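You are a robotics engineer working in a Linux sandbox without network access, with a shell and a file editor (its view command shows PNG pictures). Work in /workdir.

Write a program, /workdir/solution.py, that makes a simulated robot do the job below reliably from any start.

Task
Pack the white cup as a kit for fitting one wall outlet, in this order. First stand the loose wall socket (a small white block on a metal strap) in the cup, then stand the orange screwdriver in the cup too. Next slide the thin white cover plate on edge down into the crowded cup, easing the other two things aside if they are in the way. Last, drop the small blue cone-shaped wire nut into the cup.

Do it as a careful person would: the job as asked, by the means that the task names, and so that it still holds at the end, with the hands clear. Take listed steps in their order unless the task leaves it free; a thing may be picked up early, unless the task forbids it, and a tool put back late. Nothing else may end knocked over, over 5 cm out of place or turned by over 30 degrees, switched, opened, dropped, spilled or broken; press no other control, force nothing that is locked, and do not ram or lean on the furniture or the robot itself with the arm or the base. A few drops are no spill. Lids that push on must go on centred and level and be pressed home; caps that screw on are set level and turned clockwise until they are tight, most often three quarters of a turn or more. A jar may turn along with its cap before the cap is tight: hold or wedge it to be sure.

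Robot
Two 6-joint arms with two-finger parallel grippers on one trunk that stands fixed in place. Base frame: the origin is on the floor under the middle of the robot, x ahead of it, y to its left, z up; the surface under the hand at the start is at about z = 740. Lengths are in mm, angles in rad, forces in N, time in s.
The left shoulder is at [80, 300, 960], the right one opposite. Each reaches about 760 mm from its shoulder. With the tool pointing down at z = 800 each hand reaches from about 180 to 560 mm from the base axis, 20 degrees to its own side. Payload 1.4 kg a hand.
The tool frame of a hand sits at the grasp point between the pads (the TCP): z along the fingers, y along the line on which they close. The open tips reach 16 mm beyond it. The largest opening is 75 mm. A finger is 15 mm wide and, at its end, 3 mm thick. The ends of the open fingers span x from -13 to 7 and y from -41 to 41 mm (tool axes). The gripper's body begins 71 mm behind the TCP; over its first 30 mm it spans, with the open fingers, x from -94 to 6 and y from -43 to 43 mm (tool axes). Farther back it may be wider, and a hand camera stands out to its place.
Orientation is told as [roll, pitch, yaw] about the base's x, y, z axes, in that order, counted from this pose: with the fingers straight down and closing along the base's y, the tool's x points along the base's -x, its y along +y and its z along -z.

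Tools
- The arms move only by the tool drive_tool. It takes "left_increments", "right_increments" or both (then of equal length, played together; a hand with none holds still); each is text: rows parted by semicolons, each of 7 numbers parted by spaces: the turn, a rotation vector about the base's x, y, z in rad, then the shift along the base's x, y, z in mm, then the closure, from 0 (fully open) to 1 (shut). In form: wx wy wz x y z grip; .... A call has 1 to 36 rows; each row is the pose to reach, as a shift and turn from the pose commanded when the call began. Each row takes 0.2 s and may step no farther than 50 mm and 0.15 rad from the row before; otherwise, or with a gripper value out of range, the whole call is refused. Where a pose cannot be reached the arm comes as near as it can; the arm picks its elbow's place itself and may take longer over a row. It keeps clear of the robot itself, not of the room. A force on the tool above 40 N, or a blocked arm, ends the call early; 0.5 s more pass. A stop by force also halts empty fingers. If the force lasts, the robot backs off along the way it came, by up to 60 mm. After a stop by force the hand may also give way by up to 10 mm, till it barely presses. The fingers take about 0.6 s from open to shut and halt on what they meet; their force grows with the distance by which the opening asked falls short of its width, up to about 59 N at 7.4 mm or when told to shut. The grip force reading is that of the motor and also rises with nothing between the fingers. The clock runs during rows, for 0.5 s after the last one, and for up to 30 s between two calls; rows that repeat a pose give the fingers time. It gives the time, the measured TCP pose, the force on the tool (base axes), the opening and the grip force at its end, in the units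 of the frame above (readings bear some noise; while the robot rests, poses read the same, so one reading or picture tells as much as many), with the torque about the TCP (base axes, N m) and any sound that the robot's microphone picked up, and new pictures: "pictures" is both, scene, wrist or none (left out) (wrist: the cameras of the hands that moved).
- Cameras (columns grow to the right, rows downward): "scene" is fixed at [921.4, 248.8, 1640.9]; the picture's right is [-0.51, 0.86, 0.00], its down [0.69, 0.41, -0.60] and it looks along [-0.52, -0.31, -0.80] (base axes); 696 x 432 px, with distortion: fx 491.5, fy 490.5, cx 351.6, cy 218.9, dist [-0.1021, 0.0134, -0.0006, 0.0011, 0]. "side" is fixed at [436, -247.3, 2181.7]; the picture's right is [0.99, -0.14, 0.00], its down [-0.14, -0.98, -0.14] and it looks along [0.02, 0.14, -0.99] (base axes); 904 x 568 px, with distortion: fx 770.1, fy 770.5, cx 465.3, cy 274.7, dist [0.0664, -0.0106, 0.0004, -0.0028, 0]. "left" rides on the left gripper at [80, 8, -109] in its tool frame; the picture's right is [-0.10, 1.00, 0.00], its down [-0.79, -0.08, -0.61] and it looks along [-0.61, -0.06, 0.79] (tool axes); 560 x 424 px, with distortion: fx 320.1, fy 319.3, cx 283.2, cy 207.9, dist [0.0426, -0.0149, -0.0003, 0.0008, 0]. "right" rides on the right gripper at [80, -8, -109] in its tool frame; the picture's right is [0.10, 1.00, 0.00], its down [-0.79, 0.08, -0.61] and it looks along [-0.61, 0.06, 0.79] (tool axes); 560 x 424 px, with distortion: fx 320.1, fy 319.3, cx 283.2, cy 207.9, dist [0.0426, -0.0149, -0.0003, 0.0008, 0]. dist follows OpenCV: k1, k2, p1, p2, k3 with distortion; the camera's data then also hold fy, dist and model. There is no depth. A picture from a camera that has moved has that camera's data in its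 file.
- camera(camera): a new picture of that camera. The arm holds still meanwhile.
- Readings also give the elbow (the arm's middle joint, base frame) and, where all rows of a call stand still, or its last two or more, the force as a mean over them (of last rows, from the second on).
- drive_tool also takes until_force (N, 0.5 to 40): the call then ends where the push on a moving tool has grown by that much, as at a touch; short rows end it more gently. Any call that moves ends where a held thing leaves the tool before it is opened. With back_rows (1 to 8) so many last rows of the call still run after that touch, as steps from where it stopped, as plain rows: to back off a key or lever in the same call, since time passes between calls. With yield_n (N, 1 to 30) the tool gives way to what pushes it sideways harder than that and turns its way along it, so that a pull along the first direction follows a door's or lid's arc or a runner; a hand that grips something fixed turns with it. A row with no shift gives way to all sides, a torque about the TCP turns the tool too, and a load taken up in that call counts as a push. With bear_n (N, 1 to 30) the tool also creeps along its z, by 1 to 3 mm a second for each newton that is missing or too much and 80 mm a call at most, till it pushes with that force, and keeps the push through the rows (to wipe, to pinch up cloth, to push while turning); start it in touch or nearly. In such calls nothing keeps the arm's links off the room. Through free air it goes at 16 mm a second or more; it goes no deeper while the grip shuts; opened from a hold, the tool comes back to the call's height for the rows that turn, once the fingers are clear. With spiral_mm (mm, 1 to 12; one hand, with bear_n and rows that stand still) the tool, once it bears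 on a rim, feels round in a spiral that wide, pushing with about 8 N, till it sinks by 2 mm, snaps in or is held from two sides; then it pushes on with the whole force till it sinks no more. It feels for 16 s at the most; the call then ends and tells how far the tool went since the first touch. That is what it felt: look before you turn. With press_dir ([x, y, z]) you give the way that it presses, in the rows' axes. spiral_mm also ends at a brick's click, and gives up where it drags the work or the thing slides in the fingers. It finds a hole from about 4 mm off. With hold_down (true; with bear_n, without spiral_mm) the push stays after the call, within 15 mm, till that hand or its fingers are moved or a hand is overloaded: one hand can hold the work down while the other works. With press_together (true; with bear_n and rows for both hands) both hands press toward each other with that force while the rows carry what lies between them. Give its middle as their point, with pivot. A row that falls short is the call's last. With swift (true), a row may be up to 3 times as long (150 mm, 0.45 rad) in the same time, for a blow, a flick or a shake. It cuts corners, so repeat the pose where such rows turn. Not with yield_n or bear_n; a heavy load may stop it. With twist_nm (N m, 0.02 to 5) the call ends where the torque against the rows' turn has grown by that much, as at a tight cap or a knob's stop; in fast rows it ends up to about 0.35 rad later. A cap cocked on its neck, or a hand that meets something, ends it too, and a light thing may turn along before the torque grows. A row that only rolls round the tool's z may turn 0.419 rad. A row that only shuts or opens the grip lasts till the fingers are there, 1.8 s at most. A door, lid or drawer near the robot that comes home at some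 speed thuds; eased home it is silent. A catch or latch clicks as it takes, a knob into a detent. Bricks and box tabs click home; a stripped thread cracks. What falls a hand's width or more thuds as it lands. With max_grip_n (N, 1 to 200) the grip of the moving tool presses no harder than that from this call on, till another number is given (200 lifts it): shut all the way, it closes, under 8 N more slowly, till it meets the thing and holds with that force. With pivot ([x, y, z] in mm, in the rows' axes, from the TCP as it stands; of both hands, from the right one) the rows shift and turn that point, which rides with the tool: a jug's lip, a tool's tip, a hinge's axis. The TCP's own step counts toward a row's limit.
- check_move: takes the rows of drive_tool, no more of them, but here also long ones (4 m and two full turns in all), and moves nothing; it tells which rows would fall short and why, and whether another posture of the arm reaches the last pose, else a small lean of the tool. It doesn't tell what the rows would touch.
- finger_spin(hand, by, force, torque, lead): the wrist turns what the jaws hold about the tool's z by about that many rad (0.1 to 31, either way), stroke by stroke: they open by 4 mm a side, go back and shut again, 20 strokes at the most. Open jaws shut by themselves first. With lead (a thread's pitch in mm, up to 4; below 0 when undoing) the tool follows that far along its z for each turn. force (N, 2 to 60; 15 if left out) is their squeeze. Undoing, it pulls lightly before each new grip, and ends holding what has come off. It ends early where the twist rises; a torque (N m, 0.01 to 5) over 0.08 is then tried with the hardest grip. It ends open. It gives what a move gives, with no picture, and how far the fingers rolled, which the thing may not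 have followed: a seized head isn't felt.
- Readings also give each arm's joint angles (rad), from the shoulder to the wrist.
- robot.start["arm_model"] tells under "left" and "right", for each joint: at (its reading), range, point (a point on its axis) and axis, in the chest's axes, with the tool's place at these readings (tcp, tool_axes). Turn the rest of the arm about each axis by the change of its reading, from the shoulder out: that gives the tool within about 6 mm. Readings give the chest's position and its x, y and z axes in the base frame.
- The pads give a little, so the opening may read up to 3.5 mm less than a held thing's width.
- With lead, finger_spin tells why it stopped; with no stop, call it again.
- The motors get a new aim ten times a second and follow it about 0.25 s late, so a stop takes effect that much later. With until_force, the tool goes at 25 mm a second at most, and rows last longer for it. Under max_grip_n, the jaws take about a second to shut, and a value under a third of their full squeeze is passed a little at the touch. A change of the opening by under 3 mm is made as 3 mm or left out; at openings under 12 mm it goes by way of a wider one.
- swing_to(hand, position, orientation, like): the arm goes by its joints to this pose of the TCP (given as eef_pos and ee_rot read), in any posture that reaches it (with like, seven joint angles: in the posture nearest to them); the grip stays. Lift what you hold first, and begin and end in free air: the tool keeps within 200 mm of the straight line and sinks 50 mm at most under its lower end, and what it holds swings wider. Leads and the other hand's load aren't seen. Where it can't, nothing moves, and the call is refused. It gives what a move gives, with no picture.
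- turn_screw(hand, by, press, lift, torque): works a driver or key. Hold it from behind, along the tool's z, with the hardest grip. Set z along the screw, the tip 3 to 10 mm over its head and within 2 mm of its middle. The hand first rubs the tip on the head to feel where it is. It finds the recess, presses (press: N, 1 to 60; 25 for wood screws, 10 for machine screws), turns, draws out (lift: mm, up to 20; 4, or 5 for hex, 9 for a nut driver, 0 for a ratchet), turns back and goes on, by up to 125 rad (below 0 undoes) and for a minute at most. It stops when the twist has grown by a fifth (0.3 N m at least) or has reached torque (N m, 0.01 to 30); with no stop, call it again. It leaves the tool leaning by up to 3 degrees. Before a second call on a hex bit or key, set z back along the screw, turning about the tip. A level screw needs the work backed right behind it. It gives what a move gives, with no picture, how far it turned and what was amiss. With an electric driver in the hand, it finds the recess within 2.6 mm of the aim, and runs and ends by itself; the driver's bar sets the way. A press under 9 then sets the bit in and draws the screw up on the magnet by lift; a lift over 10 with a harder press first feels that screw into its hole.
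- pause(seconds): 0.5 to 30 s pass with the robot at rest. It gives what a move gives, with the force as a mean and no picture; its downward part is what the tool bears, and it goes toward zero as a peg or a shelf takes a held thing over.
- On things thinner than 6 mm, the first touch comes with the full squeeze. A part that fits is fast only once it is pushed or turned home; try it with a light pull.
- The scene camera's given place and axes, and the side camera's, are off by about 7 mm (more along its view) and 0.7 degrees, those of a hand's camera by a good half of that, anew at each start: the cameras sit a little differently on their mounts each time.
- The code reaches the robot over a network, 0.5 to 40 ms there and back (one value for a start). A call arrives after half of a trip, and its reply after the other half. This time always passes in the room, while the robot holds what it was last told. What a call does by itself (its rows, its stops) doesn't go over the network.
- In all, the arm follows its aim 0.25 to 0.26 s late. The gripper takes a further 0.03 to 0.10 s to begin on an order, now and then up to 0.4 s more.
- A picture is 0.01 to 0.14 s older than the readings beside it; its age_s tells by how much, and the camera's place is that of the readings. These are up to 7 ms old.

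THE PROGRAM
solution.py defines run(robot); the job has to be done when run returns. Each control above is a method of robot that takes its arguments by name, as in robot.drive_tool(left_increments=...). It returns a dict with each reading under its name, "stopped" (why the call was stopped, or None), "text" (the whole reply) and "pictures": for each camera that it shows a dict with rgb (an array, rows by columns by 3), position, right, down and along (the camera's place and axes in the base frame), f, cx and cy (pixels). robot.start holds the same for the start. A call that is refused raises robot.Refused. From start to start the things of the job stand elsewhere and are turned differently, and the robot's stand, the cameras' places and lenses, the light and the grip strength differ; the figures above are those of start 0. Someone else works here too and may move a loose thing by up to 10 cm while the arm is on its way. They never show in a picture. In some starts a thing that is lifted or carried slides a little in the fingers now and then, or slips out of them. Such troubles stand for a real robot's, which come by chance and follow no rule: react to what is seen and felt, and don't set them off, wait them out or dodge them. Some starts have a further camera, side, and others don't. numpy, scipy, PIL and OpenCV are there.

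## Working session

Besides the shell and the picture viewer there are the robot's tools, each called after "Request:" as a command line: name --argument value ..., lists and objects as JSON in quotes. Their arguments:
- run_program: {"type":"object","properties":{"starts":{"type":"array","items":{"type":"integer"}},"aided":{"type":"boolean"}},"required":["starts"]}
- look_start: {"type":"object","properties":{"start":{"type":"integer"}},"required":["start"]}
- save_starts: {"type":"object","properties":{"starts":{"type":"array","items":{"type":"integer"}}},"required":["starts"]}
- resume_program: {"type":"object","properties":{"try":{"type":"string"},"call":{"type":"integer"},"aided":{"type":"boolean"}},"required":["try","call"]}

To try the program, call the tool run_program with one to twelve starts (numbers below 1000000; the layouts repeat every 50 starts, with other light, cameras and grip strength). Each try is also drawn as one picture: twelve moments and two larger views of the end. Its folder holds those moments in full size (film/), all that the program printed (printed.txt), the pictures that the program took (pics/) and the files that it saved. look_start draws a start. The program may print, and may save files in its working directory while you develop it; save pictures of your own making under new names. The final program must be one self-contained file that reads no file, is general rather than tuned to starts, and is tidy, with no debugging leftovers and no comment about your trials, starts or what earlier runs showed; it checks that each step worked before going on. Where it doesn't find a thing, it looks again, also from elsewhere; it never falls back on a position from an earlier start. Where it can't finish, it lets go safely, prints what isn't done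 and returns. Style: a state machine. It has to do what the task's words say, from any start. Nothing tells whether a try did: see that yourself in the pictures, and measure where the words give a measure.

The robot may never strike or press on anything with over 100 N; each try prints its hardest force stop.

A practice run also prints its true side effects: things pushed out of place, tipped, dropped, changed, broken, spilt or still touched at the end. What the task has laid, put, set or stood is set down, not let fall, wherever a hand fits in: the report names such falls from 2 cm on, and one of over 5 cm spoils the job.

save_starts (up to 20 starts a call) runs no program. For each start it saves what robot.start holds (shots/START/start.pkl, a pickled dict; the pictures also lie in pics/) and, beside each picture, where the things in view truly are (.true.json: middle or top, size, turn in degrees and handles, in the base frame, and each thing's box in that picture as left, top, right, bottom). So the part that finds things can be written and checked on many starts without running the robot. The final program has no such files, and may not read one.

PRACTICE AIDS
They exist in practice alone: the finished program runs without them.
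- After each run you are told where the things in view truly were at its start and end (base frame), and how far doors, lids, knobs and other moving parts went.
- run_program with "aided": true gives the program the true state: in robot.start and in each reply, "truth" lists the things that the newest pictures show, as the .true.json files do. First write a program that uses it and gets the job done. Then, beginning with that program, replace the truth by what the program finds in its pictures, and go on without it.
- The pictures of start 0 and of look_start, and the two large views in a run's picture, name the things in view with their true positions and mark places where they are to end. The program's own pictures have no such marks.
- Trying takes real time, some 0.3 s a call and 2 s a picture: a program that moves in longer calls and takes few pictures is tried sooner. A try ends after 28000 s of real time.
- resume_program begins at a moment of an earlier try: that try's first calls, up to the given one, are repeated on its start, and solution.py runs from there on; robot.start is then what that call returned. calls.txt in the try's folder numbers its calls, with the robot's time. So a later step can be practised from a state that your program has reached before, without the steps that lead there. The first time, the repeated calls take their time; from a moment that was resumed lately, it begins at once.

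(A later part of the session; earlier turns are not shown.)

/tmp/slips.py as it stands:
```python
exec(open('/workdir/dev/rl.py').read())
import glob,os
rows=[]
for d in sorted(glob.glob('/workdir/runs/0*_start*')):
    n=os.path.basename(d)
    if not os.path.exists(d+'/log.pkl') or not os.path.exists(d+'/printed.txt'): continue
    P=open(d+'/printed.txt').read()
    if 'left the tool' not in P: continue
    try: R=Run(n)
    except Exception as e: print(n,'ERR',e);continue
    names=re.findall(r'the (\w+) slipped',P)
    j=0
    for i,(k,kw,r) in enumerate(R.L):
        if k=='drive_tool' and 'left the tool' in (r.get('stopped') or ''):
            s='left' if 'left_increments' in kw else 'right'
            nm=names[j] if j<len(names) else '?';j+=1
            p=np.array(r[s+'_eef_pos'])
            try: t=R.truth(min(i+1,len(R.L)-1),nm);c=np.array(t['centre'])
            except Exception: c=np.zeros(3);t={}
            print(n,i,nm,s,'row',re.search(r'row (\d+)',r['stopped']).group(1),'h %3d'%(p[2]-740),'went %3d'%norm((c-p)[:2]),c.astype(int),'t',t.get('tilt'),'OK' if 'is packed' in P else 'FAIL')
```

```bash
cd /workdir; sed -n '421,$p' dev/src/07_*
```

```text
        hand.relax()
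        self.trace('shifted', hand, tool)
        hand.open(opening)
        self.bench.put(name, spot, 8.0)
        clear = tool @ Pose([0, 0, -26])
        hand.move(clear, clear + UP * 36)

    def shift(self):
        """Put the thing down again, where and as the left hand can take it for packing."""
        self.put_down(self.hands[self.pick.side], self.spot, self.pick.grip.opening)
        return self.locate if self.pick.grip.roll else self.choose

    def hand_over(self):
        """Pass the screwdriver from the right hand to the left, which takes it from behind."""
        left, right, grip = self.left, self.right, self.packing_grip()
        grasp = Pose(R=about_x(math.pi)) @ Pose([-62, 0, -4], grip.grasps[0].R)
        thing = meeting(right.load, grasp)
        self.travel(right, thing @ right.load.pose.inverse())
        thing = right.pose @ right.load.pose
        left.closure = 0.0
        self.travel(left, thing @ grasp @ Pose([30, 0, -70]),
                    [Block(Pose(thing.p - [0, 100, 0]), 110, 100, 15, 1200)])
        for stand_off, aside in (([30, 0, -70], 16), ([8, 0, -36], 6)):
            left.settle(thing @ grasp @ Pose(stand_off), 3.0)
            left.shoot()
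            guess = left.pose.inverse() @ thing
            seen = find_in_fingers(left.own_view(), 'screwdriver', guess, aside)
            self.trace('meet', left, seen, left.pose.inverse() @ thing)
            if seen.score > 0.3:
                thing = left.pose @ seen.pose
        left.settle(thing @ grasp, 1.5, step=8)
        left.grip(grip.force)
        self.trace('gripped', left)
        if not grip.holds(left):
            left.open()
            left.move(left.pose @ BACK)
            raise Trouble('the left hand missed the screwdriver')
        left.load = Load('screwdriver', grasp.inverse() @ Pose(R=about_x(math.pi)), left.opening)
        right.open(60)
        right.move(right.pose @ BACK)
        self.rest(right, [Block(Pose(thing.p + [0, 100, 0]), 110, 100, 15, 1200)])
        return self.carry

    # --- states: packing

    def cup_frame(self):
        return Pose([*self.bench.pose('cup').p[:2], FLOOR], about_z(self.facing))

    def standing(self, foot, lean=(0, 0)):
        """The left tool's pose that stands its load on a place in the cup, leaning by degrees."""
        load, frame = self.left.load, self.cup_frame()
        foot = np.array(foot) * [1, self.side, 1]

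        def tool(extra):
            if load.name == 'nut':
                axes = tool_axes(self.facing, (62 - extra) * DEG)
                return Pose(frame @ foot - axes @ load.pose.p, axes)
            return (frame @ stood(load.name, foot, (lean[0] + extra, lean[1] * self.side))
                    @ load.pose.inverse())

        return max((tool(extra) for extra in sorted(range(-10, 11), key=abs)),
                   key=lambda pose: min(self.left.margin(pose), 0.02))

    def carry(self):
        """Bring the load over the cup, coming from the side that is free."""
        hand, place = self.alone(self.left), np.array(HOVER[self.name])
        self.travel(hand, self.standing(place + [-30, 0, 22]))
        hand.settle(self.standing(place + [0, 0, 6]), 3.0, step=10)
        return self.align

    def align(self):
        """Check from the side that the load is over the cup, and put that right."""
        cup = self.bench.pose('cup').p
        self.bench.loosen('cup', 4.0)
        self.take_post()
        if not self.watch() and not self.cup_is_fresh:
            return self.follow_cup
        if norm(self.bench.pose('cup').p - cup) > 15:
            return self.carry
        self.rest(self.right, [self.left_arm()])
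        self.left.settle(self.standing(HOVER[self.name]), 1.2)
        self.trace('hover', self.left)
        return {'socket': self.stand_socket, 'screwdriver': self.stand_screwdriver,
                'plate': self.slide_plate, 'nut': self.drop_nut}[self.name]

    def foot(self):
        """Where in the cup the foot of the left hand's load is."""
        load = self.left.load
        place = self.cup_frame().inverse() @ (self.left.pose @ load.pose @ FOOT[load.name])
        return place * [1, self.side, 1]

    def lower(self, *stages, step=4, slack=12):
        """Move the load through stages (foot, lean), and tell whether it came down so far.

        If it stays just a little too high, the joints may have stuck, and it is led on once more.
        """
        poses, limit = [self.standing(*stage) for stage in stages], max(stages[-1][0][2], 0) + slack
        self.left.move(*poses, step=step)
        if -2 < self.foot()[2] - limit < 7:
            self.left.lead(poses[-1])
        self.trace('h%d' % stages[-1][0][2], self.left)
        return self.foot()[2] < limit

    def let_go(self, opening, *way_out):
        """Open the left hand, and leave by shifts given as (back along the fingers, up)."""
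        hand, load = self.left, self.left.load
        self.trace('down', hand)
        hand.loosen_grip()
        self.packed[load.name] = self.cup_frame().inverse() @ hand.pose @ load.pose
        hand.open(opening)
        pose = hand.pose
        hand.move(*(pose @ Pose([0, 0, -back]) + UP * up for back, up in way_out), step=10)
        return self.inspect

    def stand_socket(self):
        """Stand the socket nearly upright against the far wall, for its foot slides if it leans."""
        slant = math.degrees(math.acos(self.left.load.pose.R[2, 0]))
        lean = min(max(3, slant - 68), 8)
        wall = 17 - 1.5 * lean
        self.left.move(self.standing((3, -1, 80), (1, 0)), step=10)
        self.left.settle(self.standing((wall - 4, -2, 16), (lean, 0)), 1.5, step=10)
        self.trace('h16', self.left)
        if not self.lower(*(((wall + 2, -2, z), (lean, 0)) for z in (9, -3)), step=3):
            raise Blocked('the socket did not reach the floor of the cup')
        return self.let_go(30, (10, 22), (60, 50))

    def stand_screwdriver(self):
        """Stand the screwdriver across the cup, before the socket, with its neck on the rim."""
        way = heading(HANDLE_BEARING)
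        self.left.move(self.standing((-14, 0, 50)), step=12)
        self.left.settle(self.standing(-24 * way + UP * 14, 24 * way), 2.0, step=8)
        self.trace('h14', self.left)
        if not self.lower((-29 * way + UP * 7, 27 * way), (-30 * way - UP * 1, 27.5 * way), step=3):
            raise Blocked('the screwdriver did not reach the floor of the cup')
        self.left.relax()
        return self.let_go(FULL_OPENING, (40, 0), (80, 10))

    def slide_plate(self):
        """Put the plate in corner first, and slide it down till the fingers are on the rim."""
        self.left.settle(self.standing((-22, 3, 119), (0, -10)), 1.2)
        self.left.settle(self.standing((-9, 3, 119), (0, -10)), 1.2, step=5)
        self.trace('h119', self.left)
        for stages in ((((-9, 3, 103), (0, -10)),),
                       (((-9, -3, 103), (0, -10)), ((-9, -3, 93), (0, -9)), ((-9, 0, 75), (0, 0))),
                       (((-8, 0, 48), (-1, 0)),), (((-6, 0, 25), (-2, 0)),)):
            if not self.lower(*stages, slack=8):
                return self.ease_aside
        if not self.lower(((-4, 0, 14), (-2, 0)), ((-4, 0, 3), (-2, 0)), step=3, slack=13):
            return self.ease_aside
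        self.left.relax()
        return self.let_go(FULL_OPENING, (20, 4), (70, 25))

    def ease_aside(self):
        """Ease what stops the plate toward the far wall, and draw the plate out to try again."""
        foot = self.foot() * [1, 0, 1]
        shifts = [0, 0, 4], [8, 0, 8], [0, 0, 12]
        self.left.move(*(self.standing(foot + shift) for shift in shifts), step=3)
        raise Blocked('something was in the way of the plate')

    def drop_nut(self):
        """Drop the nut before the plate, or behind it if the plate leans on the near rim."""
        top = self.packed['plate'] @ [-57, 0, 0]
        place = (-25, -4, 123) if top[0] > -11 else (2, -21, 123)
        self.left.settle(self.standing(place), 1.5, step=8)
        return self.let_go(34, (15, 15), (70, 30))

    def inspect(self):
        """Make sure that the cup still stands, and that the thing is in it and not beside it."""
        hand, name = self.left, self.name
        hand.closure = 0.0
        self.bench.loosen('cup', 10.0)
        if not self.visit(self.alone(hand), 'cup'):
            self.seek('cup')
        view = self.cup_view(hand, self.sight(hand, 'cup', 20) or self.bench.pose('cup'))
        seen = find_in_cup(view, name) if name != 'nut' else None
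        self.trace('inspect', hand, seen)
        if seen and seen.score > 0.3:
            self.packed[name] = seen.pose
        elif self.lies_by_cup(name) or name not in self.packed:
            self.packed.pop(name, None)
            return self.locate
        self.bench.known.discard(name)
        self.todo.pop(0)
        return self.locate if self.todo else None

    def lies_by_cup(self, name):
        self.survey()
        for hint in self.hints[name][:2]:
            if norm((hint.pose.p - self.cup_frame().p)[:2]) < 250:
                self.believe(name, hint)
                if self.visit(self.looker(name), name):
                    return True
        return False

    # --- states: setbacks

    def free(self, hand):
        """Take a hand out from among the things: with a load the way it came, else backward."""
        if hand.closure == 1 and not hand.load:
            hand.open(min(FULL_OPENING, hand.opening + 12))
        backward = [hand.pose @ Pose([0, 0, -back]) + UP * back / 4 for back in (30, 60, 90)]
        way = []
        for pose in [hand.pose] + (hand.trail[::-1] if hand.load else backward):
            way.append(pose)
            if hand_gap(self.blocks(), pose, hand.opening, hand.load) > 12:
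                break
        if way[1:]:
            hand.move(*way[1:], step=8)

    def fold(self, hand):
        """Bring an arm to rest, and put its aim right if that has gone astray."""
        for step in (self.free, self.rest):
            with contextlib.suppress(Unreachable):
                step(hand)
        if hand.astray:
            hand.swing(resting_pose(hand.side))

    def recover(self):
        """Get the hands clear, and take the step up again from what they hold."""
        left, right = self.left, self.right
        lost_at_cup = (self.name in self.bench.known and 'cup' in self.bench.known and norm(
            (self.bench.pose(self.name).p - self.cup_frame().p)[:2]) < 60)
        if left.load and right.load:
            right.open()
        if norm(left.pose.p - right.pose.p) < 130:
            empty = right if left.load else left
            empty.open()
            empty.move(empty.pose @ BACK)
        self.fold(right)
        self.fold(left)
        if left.load or right.load:
            self.bench.loosen('cup', 10.0)
            return self.shift if self.spot else self.carry if left.load else self.hand_over
        if 'cup' not in self.bench.known:
            return self.find_cup
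        return self.inspect if lost_at_cup or self.name in self.packed else self.locate

    def finish(self):
        """Put down what is still held, fold the arms away, and tell what is not done."""
        for hand in self.hands.values():
            try:
                if self.todo:
                    self.fold(hand)
                spot = hand.load and plan_put_down(hand, self.blocks(), self.near_edge)
                if spot:
                    self.put_down(hand, spot, min(FULL_OPENING, hand.load.width + 24))
                self.rest(hand)
            except (Trouble, self.robot.Refused) as trouble:
                print('Setback:', trouble)
        print('Not seen to be packed: ' + ', '.join(self.todo) if self.todo
              else 'The cup is packed.')


def run(robot):
    Job(robot).run()
```

```bash
cd /workdir; cat dev/src/05_* dev/src/06_*
```

```text
# --------------------------------------------------------------------------------------- hands

FULL_OPENING = 75.0
FRICTION = np.array([0.14, 0.64, 0.28, 0.18, 0.13, 0.15]) * DEG    # how far a joint trails its aim
AIM_RANGE = (JOINT_RANGE[:, 0] + [0.01, 0.01, FOREARM_BEND + 0.06, 0.01, 0.01, 0.01],
             JOINT_RANGE[:, 1] - 0.01)
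MAX_SAG = np.array([0.4, 0.8, 0.8, 2.2, 0.6, 0.8]) * DEG


class Load:
    """A thing in a hand, with its pose in the tool's axes and its width between the fingers."""

    def __init__(self, name, pose, width=0.0):
        self.name, self.pose, self.width = name, pose, width

    def corners(self):
        length, width, top = SHAPES[self.name].half
        if self.name == 'screwdriver':
            slices = [(-102, 14, 14), (-50, 17, 17), (5, 13, 13), (55, 3, 3), (102, 3, 3)]
        else:
            slices = [(x * length, width, top / 2) for x in (-1, 0, 1)]
        return self.pose @ np.vstack([lattice((x,), (-y, y), (-z, z)) for x, y, z in slices])


class Hand:
    """One arm. Its methods take and give true poses, by way of the errors found so far."""

    def __init__(self, robot, side, bench):
        self.robot, self.side, self.bench = robot, side, bench
        self.take_readings(robot.start)
        self.aim = self.read            # the pose last commanded, as the readings would give it
        self.astray = False             # whether that is only a guess, after a call was cut short
        self.way = np.zeros(6)          # which way each joint last turned
        self.sag = np.zeros(6)          # how far each joint gives under the load
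        self.closure = 0.0
        self.load = None
        self.trail = []                 # where its straight moves began, since it last travelled
        self.missed = []                # the goals of the moves in which it fell short
        self.picture = robot.start['pictures'][side]
        self.given_mount = self.read.inverse() @ camera_pose(self.picture)
        self.mount, self.mount_errors = self.given_mount, []
        self.refine_mount(self.picture)

    def take_readings(self, reply):
        roll, pitch, yaw = reply[self.side + '_ee_rot']
        self.read = Pose(reply[self.side + '_eef_pos'],
                         about_z(yaw) @ about_y(pitch) @ about_x(roll) @ FINGERS_DOWN)
        self.opening = reply[self.side + '_opening']

    @property
    def pose(self):
        return self.bench.true_pose(self.side, self.read)

    @property
    def joints(self):
        return inverse(self.side, self.read)[0]

    def margin(self, pose):
        return self.bench.joints_for(self.side, pose)[1]

    def balks_at(self, pose):
        """Whether the arm has fallen short more than once on its way to about this pose."""
        twists = [pose.twist_to(goal) for goal in self.missed]
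        return sum(norm(twist[:3]) < 35 and norm(twist[3:]) < 0.3 for twist in twists) > 1

    # --- seeing

    def refine_mount(self, picture):
        """Find how the camera truly sits from where it sees the open fingers."""
        view, fingers = View(picture, self.mount), finger_outline(self.opening)
        guess = Pose()
        if len(self.mount_errors) < 3:
            guess = slide(view, lambda eye: fingers, [guess], 11, 10)
        seen = fit(view, lambda eye: fingers, guess, (6, 6, 6, 0.2, 0.2, 0.2))
        if seen.score > 0.65:
            self.mount_errors.append(self.given_mount.twist_to(seen.pose.inverse() @ self.mount))
            self.mount = self.given_mount.twisted(np.median(self.mount_errors, axis=0))

    def shade(self, camera, tool, load=True):
        """Leave out of a picture what the gripper and its load hide."""
        for hull in gripper_hulls(self.opening):
            camera.blind(tool @ hull)
        if load and self.load:
            camera.blind(tool @ self.load.corners())
        return camera

    def shoot(self):
        self.picture = self.robot.camera(camera=self.side)['pictures'][self.side]
        self.read = camera_pose(self.picture) @ self.given_mount.inverse()
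        if self.opening > 50 and not self.load and len(self.mount_errors) < 7:
            self.refine_mount(self.picture)

    def view(self):
        """The last picture, placed in the room."""
        return self.shade(View(self.picture, self.pose @ self.mount), self.pose)

    def own_view(self):
        """The last picture, placed in the tool's axes."""
        return self.shade(View(self.picture, self.mount, FAINT_NEAR), Pose(), load=False)

    # --- moving

    def drive(self, aims, **options):
        """Command these aims, in as many rows as they need."""
        rows = [self.aim]
        for aim in aims:
            rows += line(rows[-1], aim, 45.0, 0.14)
        for first in range(1, len(rows), 36):
            twists = [self.aim.twist_to(row) for row in rows[first:first + 36]]
            text = '; '.join(' '.join('%.4f' % v for v in (*t[3:], *t[:3], self.closure))
                             for t in twists)
            reply = self.robot.drive_tool(**{self.side + '_increments': text}, **options)
            self.take_readings(reply)
            fell_short = 'out of reach' in reply['text']
            self.aim = self.aim.twisted(twists[-1])
            if fell_short or reply['stopped']:
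                self.aim, self.astray = self.read, True
            if self.load and (self.opening < self.load.width / 2
                              or 'left the tool' in (reply['stopped'] or '')):
                load, self.load = self.load, None
                self.bench.put(load.name, self.pose @ load.pose, 60.0)
                raise Trouble(f'the {load.name} slipped out of the {self.side} hand')
            if reply['stopped']:
                raise Trouble(f'the {self.side} arm was stopped: {reply["stopped"]}')
            if fell_short:
                self.missed.append(self.bench.true_pose(self.side, aims[-1]))
                raise Unreachable(f'the {self.side} arm fell short of a pose')

    def swing(self, pose):
        """Go by the joints to a pose in free air, whatever was commanded before."""
        joints = self.bench.joints_for(self.side, pose)[0]
        aim = forward(self.side, joints)[0]
        axes = aim.R @ FINGERS_DOWN
        angles = [math.atan2(axes[2, 1], axes[2, 2]), -math.asin(axes[2, 0]), bearing(axes[:, 0])]
        reply = self.robot.swing_to(hand=self.side, position=aim.p.tolist(), orientation=angles,
                                    like=np.insert(joints, 2, 0).tolist())
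        self.take_readings(reply)
        self.aim, self.astray = (self.read, True) if reply['stopped'] else (aim, False)

    def follow(self, poses):
        """Pass through poses, a row each, aiming past each by the joints' friction."""
        at, aims = self.joints, []
        for pose in poses:
            goal = self.bench.joints_for(self.side, pose)[0]
            turning = np.abs(goal - at) > 0.06 * DEG
            self.way = np.where(turning, np.sign(goal - at), self.way)
            at = np.where(turning, goal, at)
            aim = np.clip(goal + self.sag + self.way * FRICTION, *AIM_RANGE)
            aims.append(forward(self.side, aim)[0])
        self.drive(aims)

    def move(self, *poses, step=15.0):
        """Go through poses in straight lines."""
        path = [self.pose]
        self.trail.append(self.pose)
        for pose in poses:
            path += line(path[-1], pose, step, step / 200)
        self.follow(path[1:])

    def settle(self, pose, tolerance=1.0, step=15.0):
        """Go to a pose in free air, and lead the aim until the soft joints have come to it."""
        self.move(pose, step=step)
        for _ in range(4):
            miss = self.pose.twist_to(pose)
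            if max(norm(miss[:3]), 80 * norm(miss[3:])) <= tolerance:
                return
            self.lead(pose)

    def lead(self, pose):
        """Aim farther by what the joints have fallen short of a pose."""
        error = self.bench.joints_for(self.side, pose)[0] - self.joints
        self.sag += error * np.where(error * self.way > 0, 0.9, 0.4)
        self.sag = np.clip(self.sag, -MAX_SAG, MAX_SAG)
        self.follow([pose])

    def relax(self):
        """Stop pressing on whatever the hand has met."""
        self.way = np.zeros(6)
        self.drive([forward(self.side, self.joints + self.sag)[0]])

    def grip(self, force):
        self.closure = 1.0
        self.drive([self.aim] * 6, max_grip_n=force)

    def loosen_grip(self):
        """Take the squeeze off, so that the load is let go without a jolt."""
        self.drive([self.aim] * 2, max_grip_n=2)

    def open(self, opening=FULL_OPENING):
        self.load, self.closure = None, 1 - opening / FULL_OPENING
        self.drive([self.aim] * 4)
        self.sag = np.zeros(6)


# ------------------------------------------------------------------------------------ planning

MIN_MARGIN = 0.04       # least distance of a joint from its limit
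LOW_CLUTTER = 34.0      # how high unseen things on the table are taken to stand
LEEWAY = 3.0            # how much larger than they are the obstacles are drawn
LIFT = UP * 60
BACK = Pose([0, 0, -70])

GRIPPER_BODY = np.vstack([lattice((-94, -69, -44, -19, 6), (-43, -15, 15, 43), (-71, -101)),
                          lattice((-76, -44, -12), (-30, 30), (-130, -165)),
                          lattice((-140, -108), (-30, 0, 30), (-135, -195)),
                          lattice((67, 93), (-21, 21), (-105, -135)),
                          lattice((10, 38), (0,), (-118,))])
FINGER = np.array([[7, 0, 16], [-4, 0, 16], [7, 3, 14], [-4, 3, 14], [7.5, 4, 0], [-13, 3, 2],
                   [8, 6, -14], [-28, 5, -15], [8, 14, -35], [-46, 8, -35], [8, 23, -56],
                   [-30, 23, -56], [-60, 23, -56], [-90, 23, -56], [-90, 0, -56], [-66, 0, -45]])


def finger_points(opening):
    return np.vstack([FINGER * [1, s, 1] + [0, s * opening / 2, 0] for s in (1, -1)])


class Block:
    """An upright obstacle whose footprint is a rectangle with a border."""

    def __init__(self, pose, length, width, border, top, sureness=1):
        self.pose, self.half, self.border, self.top = pose, np.array([length, width]), border, top
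        self.sureness = sureness    # a gap to something whose place is well known counts for more

    def gap(self, points):
        local = np.abs((points - self.pose.p) @ self.pose.R[:, :2]) - self.half
        level = np.linalg.norm(np.maximum(local, 0), axis=-1) + np.minimum(local.max(-1), 0)
        return np.maximum(level - self.border, points[..., 2] - self.top).min() * self.sureness


CHEST = Block(Pose([0, 0, 0]), 168, 420, 0, 935, sureness=3)
SHOULDERS = [Block(Pose(shoulder(side) + [20, 0, 0]), 0, 0, 55, 1010, sureness=2) for side in SIDES]


def thing_block(form, pose):
    length, width, top = SHAPES[form].half
    if length == width:
        return Block(pose, 0, 0, length, TABLE + top)
    return Block(pose, length, width, 0, TABLE + top)


def gap(blocks, points):
    return min(block.gap(points) for block in blocks)


def hand_gap(blocks, pose, opening, load=None):
    """How far a gripper and its load are from the obstacles and, near enough, from the table."""
    points = np.vstack([GRIPPER_BODY, finger_points(opening)] + ([load.corners()] if load else []))
    points = pose @ points
    return min(gap(blocks, points), points[:, 2].min() - TABLE - LOW_CLUTTER)


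def joint_path(side, stops):
    """Poses along even sweeps of the joints from each stop to the next."""
    joints = [inverse(side, stop)[0] for stop in stops]
    path = []
    for a, b in zip(joints, joints[1:]):
        count = max(2, math.ceil(max(np.abs(b - a) / [0.05, 0.06, 0.08, 0.11, 0.11, 0.12])))
        path += [forward(side, a + (b - a) * k / count)[0] for k in (*range(1, count + 1), count)]
    return path


def perch(side, point):
    """A high, half-folded pose that faces a point."""
    yaw = outward(side, point)
    return Pose(shoulder(side) + heading(yaw) * 400 + UP * 135, tool_axes(yaw, 40 * DEG))


def route(hand, goal, blocks):
    """The plainest path to a goal that keeps clear of the obstacles, or else the clearest."""
    start, side = hand.pose, hand.side

    def clearance(pose):
        return hand_gap(blocks, pose, hand.opening, hand.load)

    def raised(pose):
        back = -heading(outward(side, pose.p))
        return [[]] + [[pose + shift] for shift in (UP * 60, UP * 40 + back * 70, UP * 130,
                                                    UP * 130 + back * 90)
                       if hand.margin(pose + shift) > 0]

    ways = [first + last for first in raised(start) for last in raised(goal)]
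    ways.sort(key=len)
    ways += [way[:1] + [perch(side, start.p), perch(side, goal.p)] + way[1:] for way in ways]
    wanted = min(25.0, clearance(start) - 3, clearance(goal) - 3)
    best = None
    for way in ways:
        path = joint_path(side, [start] + way + [goal])
        least = min(clearance(pose) for pose in path)
        if least >= wanted:
            return path
        if best is None or least > best[0]:
            best = least, path
    return best[1]


def viewpoints(hand, points, blocks, distance, slopes, azimuths=None):
    """Tool poses from which a hand's camera sees these points, the best first."""
    camera = hand.shade(Camera(hand.picture, hand.mount), Pose())
    target, side, now = points.mean(0), hand.side, hand.joints
    if azimuths is None:
        azimuths = outward(side, target) + np.array([0, -25, 25, -50, 50]) * DEG
    ranked = []
    for (rank, azimuth), slope, pitch, yaw, scale in itertools.product(
            enumerate(azimuths), slopes, range(-40, 70, 10), (-28, 0, 28), (1.0, 1.15, 1.35)):
        if not 35 <= slope + pitch <= 95:
            continue
        eye = target + distance * scale * (UP * math.sin(slope * DEG)
                                           - heading(azimuth) * math.cos(slope * DEG))
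        axes = tool_axes(azimuth + yaw * DEG, pitch * DEG)
        pose = Pose(eye - axes @ hand.mount.p, axes)
        local = pose.inverse() @ points
        share = camera.shows(local).mean()
        if share > 0.5:
            joints, margin = inverse(side, pose)
            if margin > 0.06:
                off_middle = norm(camera.project(local.mean(0)) - camera.middle + [0, 70]) / 300
                ranked.append((3 * share - scale - 0.3 * off_middle - 0.25 * norm(joints - now)
                               - 0.06 * rank, pose))
    for _, pose in sorted(ranked, key=lambda item: -item[0]):
        if (hand.margin(pose) > MIN_MARGIN and not hand.balks_at(pose)
                and hand_gap(blocks, pose, hand.opening, hand.load) > 25):
            yield pose


def resting_pose(side):
    """Folded up over the table's edge, where the arm hides nothing from the fixed cameras."""
    yaw = 15 * DEG * SIDES[side]
    return Pose(shoulder(side) + heading(yaw) * 250 + UP * 85, tool_axes(yaw, 25 * DEG))


class Grip:
    """How a thing is taken from the table.

    Places are the fingertips' along its x, and tips is their height. Slants are the degrees from x
    to the fingers, and turns are those of the whole grasp about an upright pivot on x. A thing that
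    has fallen over is rolled onward by so many degrees before it is let go.
    """

    def __init__(self, form, places, slants, tips, opening, width, force, slack=4.5,
                 turns=(0,), pivot=0, roll=0):
        self.form, self.opening, self.force, self.roll = form, opening, force, roll * DEG
        self.widths = width - slack, width + slack      # what the shut fingers may read
        self.bulk = np.vstack([GRIPPER_BODY, finger_points(opening), finger_points(width)])
        self.grasps = []    # the tool's poses in the thing's axes, the best first
        for along, slant, yaw in itertools.product(places, np.array(slants) * DEG, turns):
            depth = 16 * math.sin(slant) + max(13 * math.cos(slant), -7 * math.cos(slant))
            height = TABLE + tips + depth - SHAPES[form].height
            grasp = Pose([along - 16 * math.cos(slant), 0, height],
                         about_y(slant - math.pi / 2) @ np.diag([1.0, -1.0, -1.0]))
            self.grasps.append(grasp.turned_about(heading(0) * pivot, about_z(yaw * DEG)))
        self.grasps.sort(key=lambda grasp: round(abs(grasp.R[0, 1]), 2))    # square ones first

    def holds(self, hand):
        return self.widths[0] < hand.opening < self.widths[1]

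    def narrowed(self, worth):
        """This grip with just the grasps that are worth 1 or more, or else with the best one."""
        grip = copy.copy(self)
        grip.grasps = [g for g in self.grasps if worth(g) >= 1] or [max(self.grasps, key=worth)]
        return grip

    def release(self, spot, grasp):
        """The thing's pose when it is let go on a spot."""
        if not self.roll:
            return spot
        pose = spot @ Pose(R=about_x(self.roll))
        return pose + UP * (TABLE - (pose @ grasp @ self.bulk)[:, 2].min())


NUT_SLANTS = [125, 115, 105, 95, 85, 75, 133, 65, 55]
PACKING_GRIPS = {grip.form: grip for grip in (
    Grip('socket', [-45.5], [62, 65, 58, 68, 71], tips=6, opening=45, width=17.5, force=30),
    Grip('screwdriver', [-59], [76, 72, 80, 84], tips=2.5, opening=56, width=32, force=45),
    Grip('plate', [-48], [66, 70, 62, 74], tips=0, opening=75, width=69.5, force=30),
    Grip('nut', [0], NUT_SLANTS, tips=2, opening=40, width=17, force=20, slack=11),
    Grip('nut on its side', [0], NUT_SLANTS, tips=-1, opening=40, width=17, force=20, slack=12,
         turns=range(0, 180, 15)))}
SHIFTING_GRIPS = {grip.form: grip for grip in (
    Grip('socket', [0], [90, 100, 80, 110, 70, 120, 130], tips=3, opening=60, width=33, force=35),
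    Grip('socket on its side', [-24], [90, 80, 100, 70, 60],
         tips=12, opening=42, width=23, force=35, turns=(0, 180), roll=58),
    Grip('socket face down', [-24], [90, 80, 100, 70, 60],
         tips=9, opening=50, width=34, force=35, roll=74),
    Grip('screwdriver', [-7], [90, 100, 80, 110, 120],
         tips=2.5, opening=48, width=25, force=45, turns=(0, 180), pivot=-7),
    Grip('plate', [0, 42, -42], [90, 100, 80, 110, 120], tips=0, opening=75, width=69.5, force=30),
    PACKING_GRIPS['nut'], PACKING_GRIPS['nut on its side'])}


def straddle(tool, finger, out, up):
    """A grasp rolled about one fingertip so that the other is raised, then shifted out and up."""
    across = finger * tool.R[:, 1]
    tip = tool @ [0, finger * FULL_OPENING / 2, 16]
    return tool.turned_about(tip, turn(np.cross(UP, across) * 9 * DEG)) + (across * out + UP * up)


def straddle_ease(hand, tool, finger, grip, blocks):
    pose = straddle(tool, finger, 6, 0)
    return min(hand.margin(pose) / 0.12, gap(blocks, pose @ grip.bulk) / 15)


def ways_round(form, pose):
    """The poses in which a resting thing looks the same."""
    if form == 'nut':
        return [Pose(pose.p, about_z(yaw * DEG)) for yaw in range(0, 360, 15)]
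    return [pose] if SHAPES[form].repeat > math.pi else [pose, pose @ HALF_TURN]


def ease(hand, tool, grip, blocks):
    """How easily a hand gets down to a grasp: 1 with room to spare, 0 at the limit."""
    worth = min(1.0, hand.margin(tool) / 0.14)
    if worth > 0:
        worth = min(worth, (gap(blocks, tool @ grip.bulk) + LEEWAY) / 25,
                    hand.margin(tool + LIFT) / 0.14)
    if worth > 0 and grip.form == 'plate':
        worth = min(worth, max(straddle_ease(hand, tool, finger, grip, blocks)
                               for finger in (1, -1)))
    return worth / 10 if hand.balks_at(tool) or hand.balks_at(tool + LIFT) else worth


class Pick:
    """A hand, a grip, and the tool's pose in the axes of the thing turned one way round."""

    def __init__(self, side, grip, thing, grasp, worth):
        self.side, self.grip, self.thing, self.grasp, self.worth = side, grip, thing, grasp, worth


def picks(hands, grip, pose, blocks):
    """The ways to pick a thing up, the best first."""
    found = []
    for hand, thing, (rank, grasp) in itertools.product(hands, ways_round(grip.form, pose),
                                                        enumerate(grip.grasps)):
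        tool = thing @ grasp
        worth = ease(hand, tool, grip, blocks)
        if worth > 0:
            worth -= 0.15 * rank / len(grip.grasps) + 0.02 * abs(inverse(hand.side, tool)[0][5])
            found.append(Pick(hand.side, grip, thing, grasp, worth))
    return sorted(found, key=lambda pick: -pick.worth)


def footprint(form, pose):
    length, width, _ = SHAPES[form].half
    return pose @ lattice(np.linspace(-length, length, 7), (-width, 0, width), (0,)) * [1, 1, 0]


def room(form, spot, blocks, near_edge):
    """How well a spot on the table takes a thing: 1 with room to spare, 0 at the limit."""
    points = footprint(form, spot)
    return min(gap(blocks, points) / 35, (points[:, 0].min() - near_edge + 6) / 8)


def plan_shift(hands, grip, final, pose, blocks, near_edge):
    """A pick, and a free spot to put the thing down on from which the final grip can take it."""
    form, best = final.form, (0.0, None, None)
    holds = picks(hands.values(), grip, pose, blocks)[:10]
    places = lattice(near_edge + np.arange(45, 180, 25), np.arange(-20, 460, 30),
                     (SHAPES[form].height,))
    for place in sorted(places, key=lambda place: norm(place - pose.p)):
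        far = norm(place - pose.p) / 2000
        if not holds or min(1 - far, holds[0].worth) <= best[0]:
            break
        for yaw in np.arange(75, 286, 15) * DEG:
            spot = Pose(place, about_z(outward('left', place) + yaw))
            worth = min(ease(hands['left'], spot @ final.grasps[0], final, blocks),
                        room(form, spot, blocks, near_edge)) - far
            for hold, end in itertools.product(holds if worth > best[0] else (),
                                               ways_round(form, spot)):
                end = grip.release(end, hold.grasp)
                tool = end @ hold.grasp
                both = min(worth, hold.worth, ease(hands[hold.side], tool, grip, blocks),
                           CHEST.gap(tool @ BACK @ grip.bulk) / 22)
                if both > best[0]:
                    best = both, hold, end
    return best


def plan_put_down(hand, blocks, near_edge):
    """The nearest free spot on which a hand can put its load down."""
    load, height = hand.load, SHAPES[hand.load.name].height
    places = lattice(near_edge + np.arange(45, 180, 25), np.arange(-300, 460, 30), (height,))
    for place in sorted(places, key=lambda place: norm(place - hand.pose.p)):
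        for yaw, flip in itertools.product(np.arange(0, 360, 20) * DEG, (0, math.pi)):
            spot = Pose(place, about_z(yaw) @ about_x(flip))
            tool = spot @ load.pose.inverse()
            if (tool.R[2, 2] < 0 and room(load.name, spot, blocks, near_edge) > 0.7
                    and ease(hand, tool, SHIFTING_GRIPS['plate'], blocks) > 0.5):
                return spot
    return None


def meeting(load, grasp):
    """A pose between the arms where the left hand can take a load over from the right hand."""
    def reach(thing):
        return min(inverse('right', thing @ load.pose.inverse())[1],
                   *(inverse('left', thing @ grasp @ Pose([0, 0, -back]))[1] for back in (0, 70)))

    return max((Pose([x, 0, 1010], about_z(yaw * DEG) @ about_y(tip * DEG) @ about_x(math.pi / 2))
                for x in (380, 400, 420) for tip in range(0, 181, 15) for yaw in (-15, 0, 15)),
               key=reach)
```

```bash
cd /workdir; ls; ls runs 2>/dev/null | wc -l; ls dev; grep -l "slipped" */*/printed.txt | wc -l; ls */*/printed.txt | wc -l; grep "Setback" */*/printed.txt | awk -F: '{print $1, $3}' | sed 's#/printed.txt##' | awk '{k=$1; $1=""; c[k" |"$0]++} END {for (k in c) print k, c[k]}' | sort | tail -90
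```

```text
dev
pics
runs
shots
solution.py
start0
218
__pycache__
back.py
build.py
col.py
cups.py
e_a.py
ed.py
edge0.py
final.py
final_037.py
final_039.py
final_051.py
final_057.py
fing.pkl
fingfit.py
fric.py
held.pkl
kin1.py
kin2.py
kin3.py
kin4.py
kinobs.pkl
lay.py
lib.py
m1.png
m2.png
m_cup.png
m_plate.png
m_socket.png
mk.py
mont.py
objfit.py
objfit2.py
ov.py
peek.py
peek2.py
plan0.py
probe.py
rect.py
rl.py
seq.py
show.py
slips.py
smoke.py
sol.py
src
src_015
src_016
src_023
src_025
src_027
src_028
src_031
src_037
src_048
src_051
src_057
summ.py
t_a.py
t_a2.py
t_aim.py
t_b.py
t_body.py
t_cl.py
t_cup.py
t_drv.py
t_drv2.py
t_find.py
t_fric.py
t_ho.py
t_ih.py
t_kf.py
t_kp.py
t_mv.py
t_mv2.py
t_n.py
t_near.py
t_near2.py
t_nf.py
t_nut.py
t_pl.py
t_plan.py
t_post.py
t_prof.py
t_r.py
t_r2.py
t_r3.py
t_r4.py
t_rel.py
t_sp.py
t_w.py
t_w2.py
t_w3.py
t_zone.py
tr.sh
truths.py
v1.py
v2.py
v3.py
verify.py
viz.py
x1.py
x2.py
x3.py
x4.py
x5.py
x6.py
x7.py
x8.py
x_common.py
x_nosh.py
44
218
runs/037_start2000 | the socket is not seen where it was 1
runs/037_start2006 | the nut slipped out of the left hand 1
runs/037_start2009 | the socket is not seen where it was 1
runs/037_start2012 | the socket slipped out of the left hand 1
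runs/037_start2015 | the nut has moved 1
runs/037_start2015 | the screwdriver slipped out of the right hand 1
runs/037_start2018 | the socket is not seen where it was 1
runs/037_start2027 | the screwdriver slipped out of the right hand 1
runs/037_start2030 | the screwdriver slipped out of the right hand 1
runs/038_start3005 | the plate is not seen where it was 1
runs/038_start3014 | the screwdriver is not seen where it was 1
runs/038_start3017 | the socket has moved 1
runs/038_start3017 | the socket is not seen where it was 2
runs/038_start3017 | the socket slipped out of the left hand 2
runs/038_start3023 | the screwdriver is not seen where it was 1
runs/038_start3029 | no hand can get at the socket 3
runs/038_start3029 | the socket slipped out of the left hand 1
runs/038_start3029 | the socket was not found 3
runs/038_start3032 | the fingers did not close on the plate as they should 1
runs/038_start3032 | the plate slipped out of the left hand 1
runs/038_start3035 | the screwdriver is not seen where it was 1
runs/039_start40 | something was in the way of the plate 4
runs/039_start40 | the socket is not seen where it was 1
runs/039_start41 | the screwdriver is not seen where it was 1
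runs/039_start43 | the fingers did not close on the plate as they should 1
runs/039_start45 | the left hand missed the screwdriver 1
runs/039_start45 | the nut slipped out of the left hand 1
runs/039_start45 | the nut was not found 4
runs/039_start47 | the left arm fell short of a pose 1
runs/039_start47 | the plate is not seen where it was 1
runs/041_start40 | the left arm was stopped 1
runs/041_start40 | the socket is not seen where it was 2
runs/041_start45 | the plate slipped out of the left hand 2
runs/048_start40 | the socket is not seen where it was 2
runs/048_start4000 | the fingers did not close on the plate as they should 1
runs/048_start4027 | the socket is not seen where it was 1
runs/048_start4027 | the socket slipped out of the left hand 1
runs/048_start4040 | the left arm was stopped 1
runs/048_start4040 | the nut has moved 1
runs/048_start4040 | the socket is not seen where it was 1
runs/048_start4042 | the screwdriver is not seen where it was 1
runs/048_start4043 | the plate is not seen where it was 1
runs/048_start4045 | the socket slipped out of the left hand 2
runs/048_start4046 | the nut slipped out of the left hand 1
runs/048_start4046 | the nut was not found 4
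runs/048_start4046 | the plate slipped out of the left hand 1
runs/050_start2000 | the fingers did not close on the nut as they should 1
runs/050_start2000 | the socket is not seen where it was 2
runs/050_start4004 | the plate slipped out of the left hand 1
runs/050_start4035 | the nut is not seen where it was 1
runs/050_start4035 | the plate slipped out of the left hand 1
runs/050_start4035 | the socket slipped out of the left hand 1
runs/051_start5125 | the screwdriver slipped out of the right hand 1
runs/051_start5334 | the plate is not seen where it was 1
runs/051_start5423 | the socket is not seen where it was 1
runs/051_start5545 | the left hand missed the screwdriver 1
runs/054_start5613 | the left arm fell short of a pose 18
runs/054_start5613 | the screwdriver is not seen where it was 1
runs/054_start5652 | the plate slipped out of the left hand 1
runs/054_start5826 | the plate is not seen where it was 1
runs/054_start5986 | the socket slipped out of the left hand 1
runs/054_start6090 | no hand can get at the socket 1
runs/054_start6090 | the socket is not seen where it was 1
runs/055_start5613 | the left arm fell short of a pose 19
runs/056_start5613 | the left arm fell short of a pose 2
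runs/057_start6183 | the fingers did not close on the plate as they should 1
runs/057_start6183 | the nut slipped out of the left hand 1
runs/057_start6183 | the nut was not found 4
runs/057_start6307 | the fingers did not close on the plate as they should 1
runs/057_start6307 | the plate slipped out of the left hand 2
runs/057_start6307 | the socket is not seen where it was 1
runs/057_start6399 | the screwdriver slipped out of the right hand 1
runs/057_start6422 | the nut is not seen where it was 1
runs/057_start6543 | the screwdriver slipped out of the right hand 1
runs/061_start7002 | the socket slipped out of the left hand 1
runs/061_start7055 | no hand can get at the nut 18
runs/061_start7055 | the nut slipped out of the left hand 1
runs/061_start7110 | the screwdriver slipped out of the right hand 1
runs/061_start7220 | the socket slipped out of the left hand 1
runs/061_start7276 | something was in the way of the plate 7
runs/061_start7331 | the fingers did not close on the nut as they should 1
runs/061_start7441 | the screwdriver is not seen where it was 1
runs/061_start7441 | the screwdriver slipped out of the right hand 2
runs/061_start7441 | the screwdriver was not found 4
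runs/061_start7495 | the socket is not seen where it was 1
runs/062_start7055 | something was in the way of the plate 6
runs/062_start7055 | the socket slipped out of the left hand 3
runs/062_start7441 | the left arm fell short of a pose 4
runs/062_start7441 | the left hand missed the screwdriver 13
runs/062_start7441 | the screwdriver slipped out of the right hand 2
```

```bash
cd /workdir; cat dev/slips.py; cat dev/mk.py; cat dev/final.py; ls runs/061_start7110 runs/062_start7441; sed -n 1,100p dev/src/04_bench.py
```

```text
exec(open('/workdir/dev/rl.py').read())
import glob
for f in sorted(glob.glob('/workdir/runs/0*/trace.txt')):
    if 'left the tool' not in open(f).read() and 'slipped' not in open(f).read(): continue
    run=f.split('/')[-2]
    try: R=Run(run)
    except Exception: continue
    for i,(k,kw,r) in enumerate(R.L):
        if 'left the tool' in (r.get('stopped') or ''):
            side='left' if 'left_increments' in kw else 'right';st=[k for k in R.S if k[0]<i][-1];name=loads(R.S[st])[1]['todo'][0]
            g=max(j for j in range(i) if R.L[j][0]=='drive_tool' and R.L[j][1].get('max_grip_n',0)>5)
            after=[j for j in range(i+1,len(R.L)) if R.L[j][0]=='camera'][:1]
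            t0=R.truth(g,name);t1=R.truth(after[0],name) if after else t0
            print(run,i,st[1],name,side,r['stopped'][:18],'of',len(kw[side+'_increments'].split(';')),'dt %.1f'%(r['clock']-R.L[g][2]['clock']),'moved',(np.array(r[side+'_eef_pos'])-R.L[g][2][side+'_eef_pos']).round(),'land',np.array(t1['centre'])-t0['centre'],'tilt',t1['tilt'])
"""mk.py [RUN CALL STATE] [extra files]: practice build, optionally resuming from a snapshot"""
import sys,pickle,base64;sys.path.insert(0,'/workdir/dev')
import build
a=sys.argv[1:];snap=''
if a and not a[0].endswith('.py'):
    S=pickle.load(open('/workdir/runs/%s/snaps.pkl'%a[0],'rb'));k=(int(a[1]),a[2]);a=a[3:]
    snap='\nSNAP=(%d,%r)\n'%(k[0],base64.b64encode(S[k]).decode())
build.build(''.join(open(f).read() for f in ['/workdir/dev/x_common.py','/workdir/dev/x3.py']+a)+snap)
build.build('','/workdir/dev/sol.py')
"""final build: the sources without their trace hooks"""
import sys,re,ast,collections;sys.path.insert(0,'/workdir/dev')
import build
s=build.source().replace("    def trace(self, *args):\n        pass\n\n","")
s=re.sub(r"(?m)^ +self\.trace\(.*\n","",s)
assert 'trace' not in s
t=ast.parse(s);open(sys.argv[1] if sys.argv[1:] else '/workdir/solution.py','w').write(s)
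print(len(s.split('\n')),'lines; long:',[i+1 for i,l in enumerate(s.split('\n')) if len(l)>100])
words=collections.Counter(re.findall(r'\w+',s));names=set()
for n in ast.walk(t):
    if isinstance(n,(ast.FunctionDef,ast.ClassDef)): names.add(n.name)
    if isinstance(n,ast.Name) and isinstance(n.ctx,ast.Store): names.add(n.id)
    if isinstance(n,ast.Attribute) and isinstance(n.ctx,ast.Store): names.add(n.attr)
print('named once:',[n for n in names if words[n]==1])
for f in ast.walk(t):
    if isinstance(f,ast.FunctionDef):
        st={n.id for n in ast.walk(f) if isinstance(n,ast.Name) and isinstance(n.ctx,ast.Store)}|{a.arg for a in f.args.args}
        ld={n.id for n in ast.walk(f) if isinstance(n,ast.Name) and isinstance(n.ctx,ast.Load)}
        u=st-ld-{'_','self'}
        if u: print(f.name,'unused',u)
runs/061_start7110:
calls.txt
film
film.png
pics
printed.txt
solution.py

runs/062_start7441:
calls.txt
film
film.png
log.pkl
pics
printed.txt
snaps.pkl
solution.py
trace.txt


# ------------------------------------------------------------------------- what is known so far

# An arm's errors: six joint offsets, a shift of the whole arm, and how much it droops.
ERROR_MEAN = np.r_[np.zeros(6), 2.0, 0.0, 3.5, 0.06]
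ERROR_SPREAD = np.r_[np.array([0.6, 0.7, 0.6, 2.6, 1.8, 2.3]) * DEG, 3.0, 3.0, 3.0, 0.05]
LOOK_NOISE = np.diag([0.9, 0.9, 0.9, 0.3 * DEG, 0.3 * DEG, 0.3 * DEG]) ** 2
HOME_LEVERS = {side: jacobian(*forward(side, inverse(side, Pose([395, 300 * s, 885],
                                                                FINGERS_DOWN))[0]))[:3]
               for side, s in SIDES.items()}


class Bench:
    """A Kalman filter over both arms' errors and the places (x, y, yaw) of the resting things."""

    def __init__(self):
        self.slots = {side: np.arange(10) + 10 * k for k, side in enumerate(SIDES)}
        self.slots.update({name: np.arange(3) + 20 + 3 * k for k, name in enumerate(FORMS)})
        self.state = np.r_[ERROR_MEAN, ERROR_MEAN, np.zeros(3 * len(FORMS))]
        self.covariance = np.diag(np.r_[ERROR_SPREAD, ERROR_SPREAD, np.ones(3 * len(FORMS))] ** 2)
        self.known = set()
        self.forms = {name: name for name in FORMS}
        self.clutter = {}

    def errors(self, side, joints):
        """What the joints' readings lack, and the shift of the whole arm."""
        error = self.state[self.slots[side]]
        return (error[:6] + error[9] * droop(*forward(side, joints)),
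                error[6:9] - HOME_LEVERS[side] @ error[:6])

    def true_pose(self, side, read):
        joints = inverse(side, read)[0]
        offsets, shift = self.errors(side, joints)
        return forward(side, joints + offsets)[0] + shift

    def joints_for(self, side, pose):
        """The joint readings that put the tool truly at a pose, and their margin of reach."""
        offsets, shift = self.errors(side, inverse(side, pose)[0])
        joints, margin = inverse(side, pose - shift)
        joints = joints - offsets
        return joints, min(margin + 0.03, joint_margin(joints)) if margin > 0 else margin

    def pose(self, name):
        x, y, yaw = self.state[self.slots[name]]
        return Pose([x, y, SHAPES[self.forms[name]].height], about_z(yaw))

    def put(self, name, pose, spread=20.0, form=None):
        """Take it that a thing lies about here, whatever was known of it."""
        self.forms[name] = form or name
        slot = self.slots[name]
        self.state[slot] = *pose.p[:2], bearing(pose.R[:, 0])
        self.covariance[slot, :] = self.covariance[:, slot] = 0
        self.covariance[slot, slot] = np.array([spread, spread, spread / 50]) ** 2
        self.known.add(name)

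    def loosen(self, name, spread):
        """Allow that a thing may have been nudged."""
        slot = self.slots[name]
        self.covariance[slot, slot] += np.array([spread, spread, spread / 50]) ** 2

    def observe(self, name, sighting, side, read):
        """Take in a hand camera's sighting. Tells whether it suits a thing at rest on the table."""
        before = self.state.copy(), self.covariance.copy(), set(self.known), dict(self.forms)
        if (name in self.known and sighting.form == self.forms[name]
                and self.update(name, sighting, side, read, 30)):
            return True
        self.put(name, sighting.pose, 40.0, sighting.form)
        if self.update(name, sighting, side, read, 45):
            return True
        self.state, self.covariance, self.known, self.forms = before
        return False

    def update(self, name, sighting, side, read, gate):
        slot, seen, period = self.slots[name], sighting.pose, SHAPES[sighting.form].repeat
        if period:
            yaw = self.state[slot[2]]
            self.state[slot[2]] += period * round((bearing(seen.R[:, 0]) - yaw) / period)
        tool, points, axes = forward(side, inverse(side, read)[0])
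        levers = jacobian(tool, points, axes)
        effect = np.c_[levers, np.eye(6, 3), levers @ droop(tool, points, axes)]
        effect[:3, :6] -= HOME_LEVERS[side]
        carry = carry_twist(tool.p, seen.p)
        design = np.zeros((6, len(self.state)))
        design[:, self.slots[side]] = -carry @ effect
        design[[0, 1, 5], slot] = 1
        surprise = self.pose(name).twist_to(seen)
        noise = 2 * sighting.covariance + carry @ LOOK_NOISE @ carry.T
        expected = design @ self.covariance @ design.T + noise
        misfit = surprise @ np.linalg.solve(expected, surprise)
        if misfit > gate:
            return False
        expected += noise * max(0.0, misfit / 10 - 1)
        gain = self.covariance @ design.T @ np.linalg.inv(expected)
        self.state += gain @ surprise
        self.covariance -= gain @ design @ self.covariance
        self.covariance = (self.covariance + self.covariance.T) / 2
        return True
```

```bash
cd /workdir; python3 dev/slips.py 2>&1 | tail -60
```

```text
026_start26 21 grasp socket left stopped in row 5 ( of 5 dt 2.7 moved [ 1. -0. 60.] land [ 5. -4. -1.] tilt 0
026_start26 51 grasp socket left stopped in row 5 ( of 5 dt 1.4 moved [-4.  2. 56.] land [-3. -1. -1.] tilt 0
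026_start26 173 grasp plate left stopped in row 4 ( of 5 dt 1.7 moved [-1.  0. 43.] land [-2.  1.  0.] tilt 0
026_start35 23 grasp socket left stopped in row 5 ( of 5 dt 2.0 moved [ 2. -0. 53.] land [-2.  2. -1.] tilt 0
026_start35 37 grasp socket left stopped in row 5 ( of 5 dt 1.7 moved [ 1. -1. 50.] land [ 1.  2. -1.] tilt 0
026_start35 71 carry socket left stopped in row 13  of 36 dt 5.0 moved [ 12. -43. 129.] land [  22. -162.    3.] tilt 90
027_start11 28 grasp socket left stopped in row 5 ( of 5 dt 2.3 moved [-3. -1. 59.] land [-5. -1. -1.] tilt 0
027_start11 136 grasp plate left stopped in row 5 ( of 5 dt 2.0 moved [-6.  4. 56.] land [-4.  4.  0.] tilt 0
027_start15 25 carry socket left stopped in row 6 ( of 28 dt 3.8 moved [ 61. -58. 101.] land [72. 42. -1.] tilt 0
028_start21 104 grasp plate left stopped in row 5 ( of 5 dt 2.8 moved [ 4. -3. 61.] land [9. 0. 0.] tilt 0
031_start31 71 shift socket left stopped in row 11  of 27 dt 5.0 moved [-21.   3. 164.] land [106.  73.  -1.] tilt 180
031_start31 107 grasp socket left stopped in row 5 ( of 5 dt 2.3 moved [-5.  1. 54.] land [0. 0. 0.] tilt 180
031_start31 123 grasp socket left stopped in row 5 ( of 5 dt 2.1 moved [-1. -1. 56.] land [0. 0. 0.] tilt 180
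Traceback (most recent call last):
  File "/workdir/dev/slips.py", line 10, in <module>
    side='left' if 'left_increments' in kw else 'right';st=[k for k in R.S if k[0]<i][-1];name=loads(R.S[st])[1]['todo'][0]
                                                           ~~~~~~~~~~~~~~~~~~~~~~~~~~^^^^
IndexError: list index out of range
```

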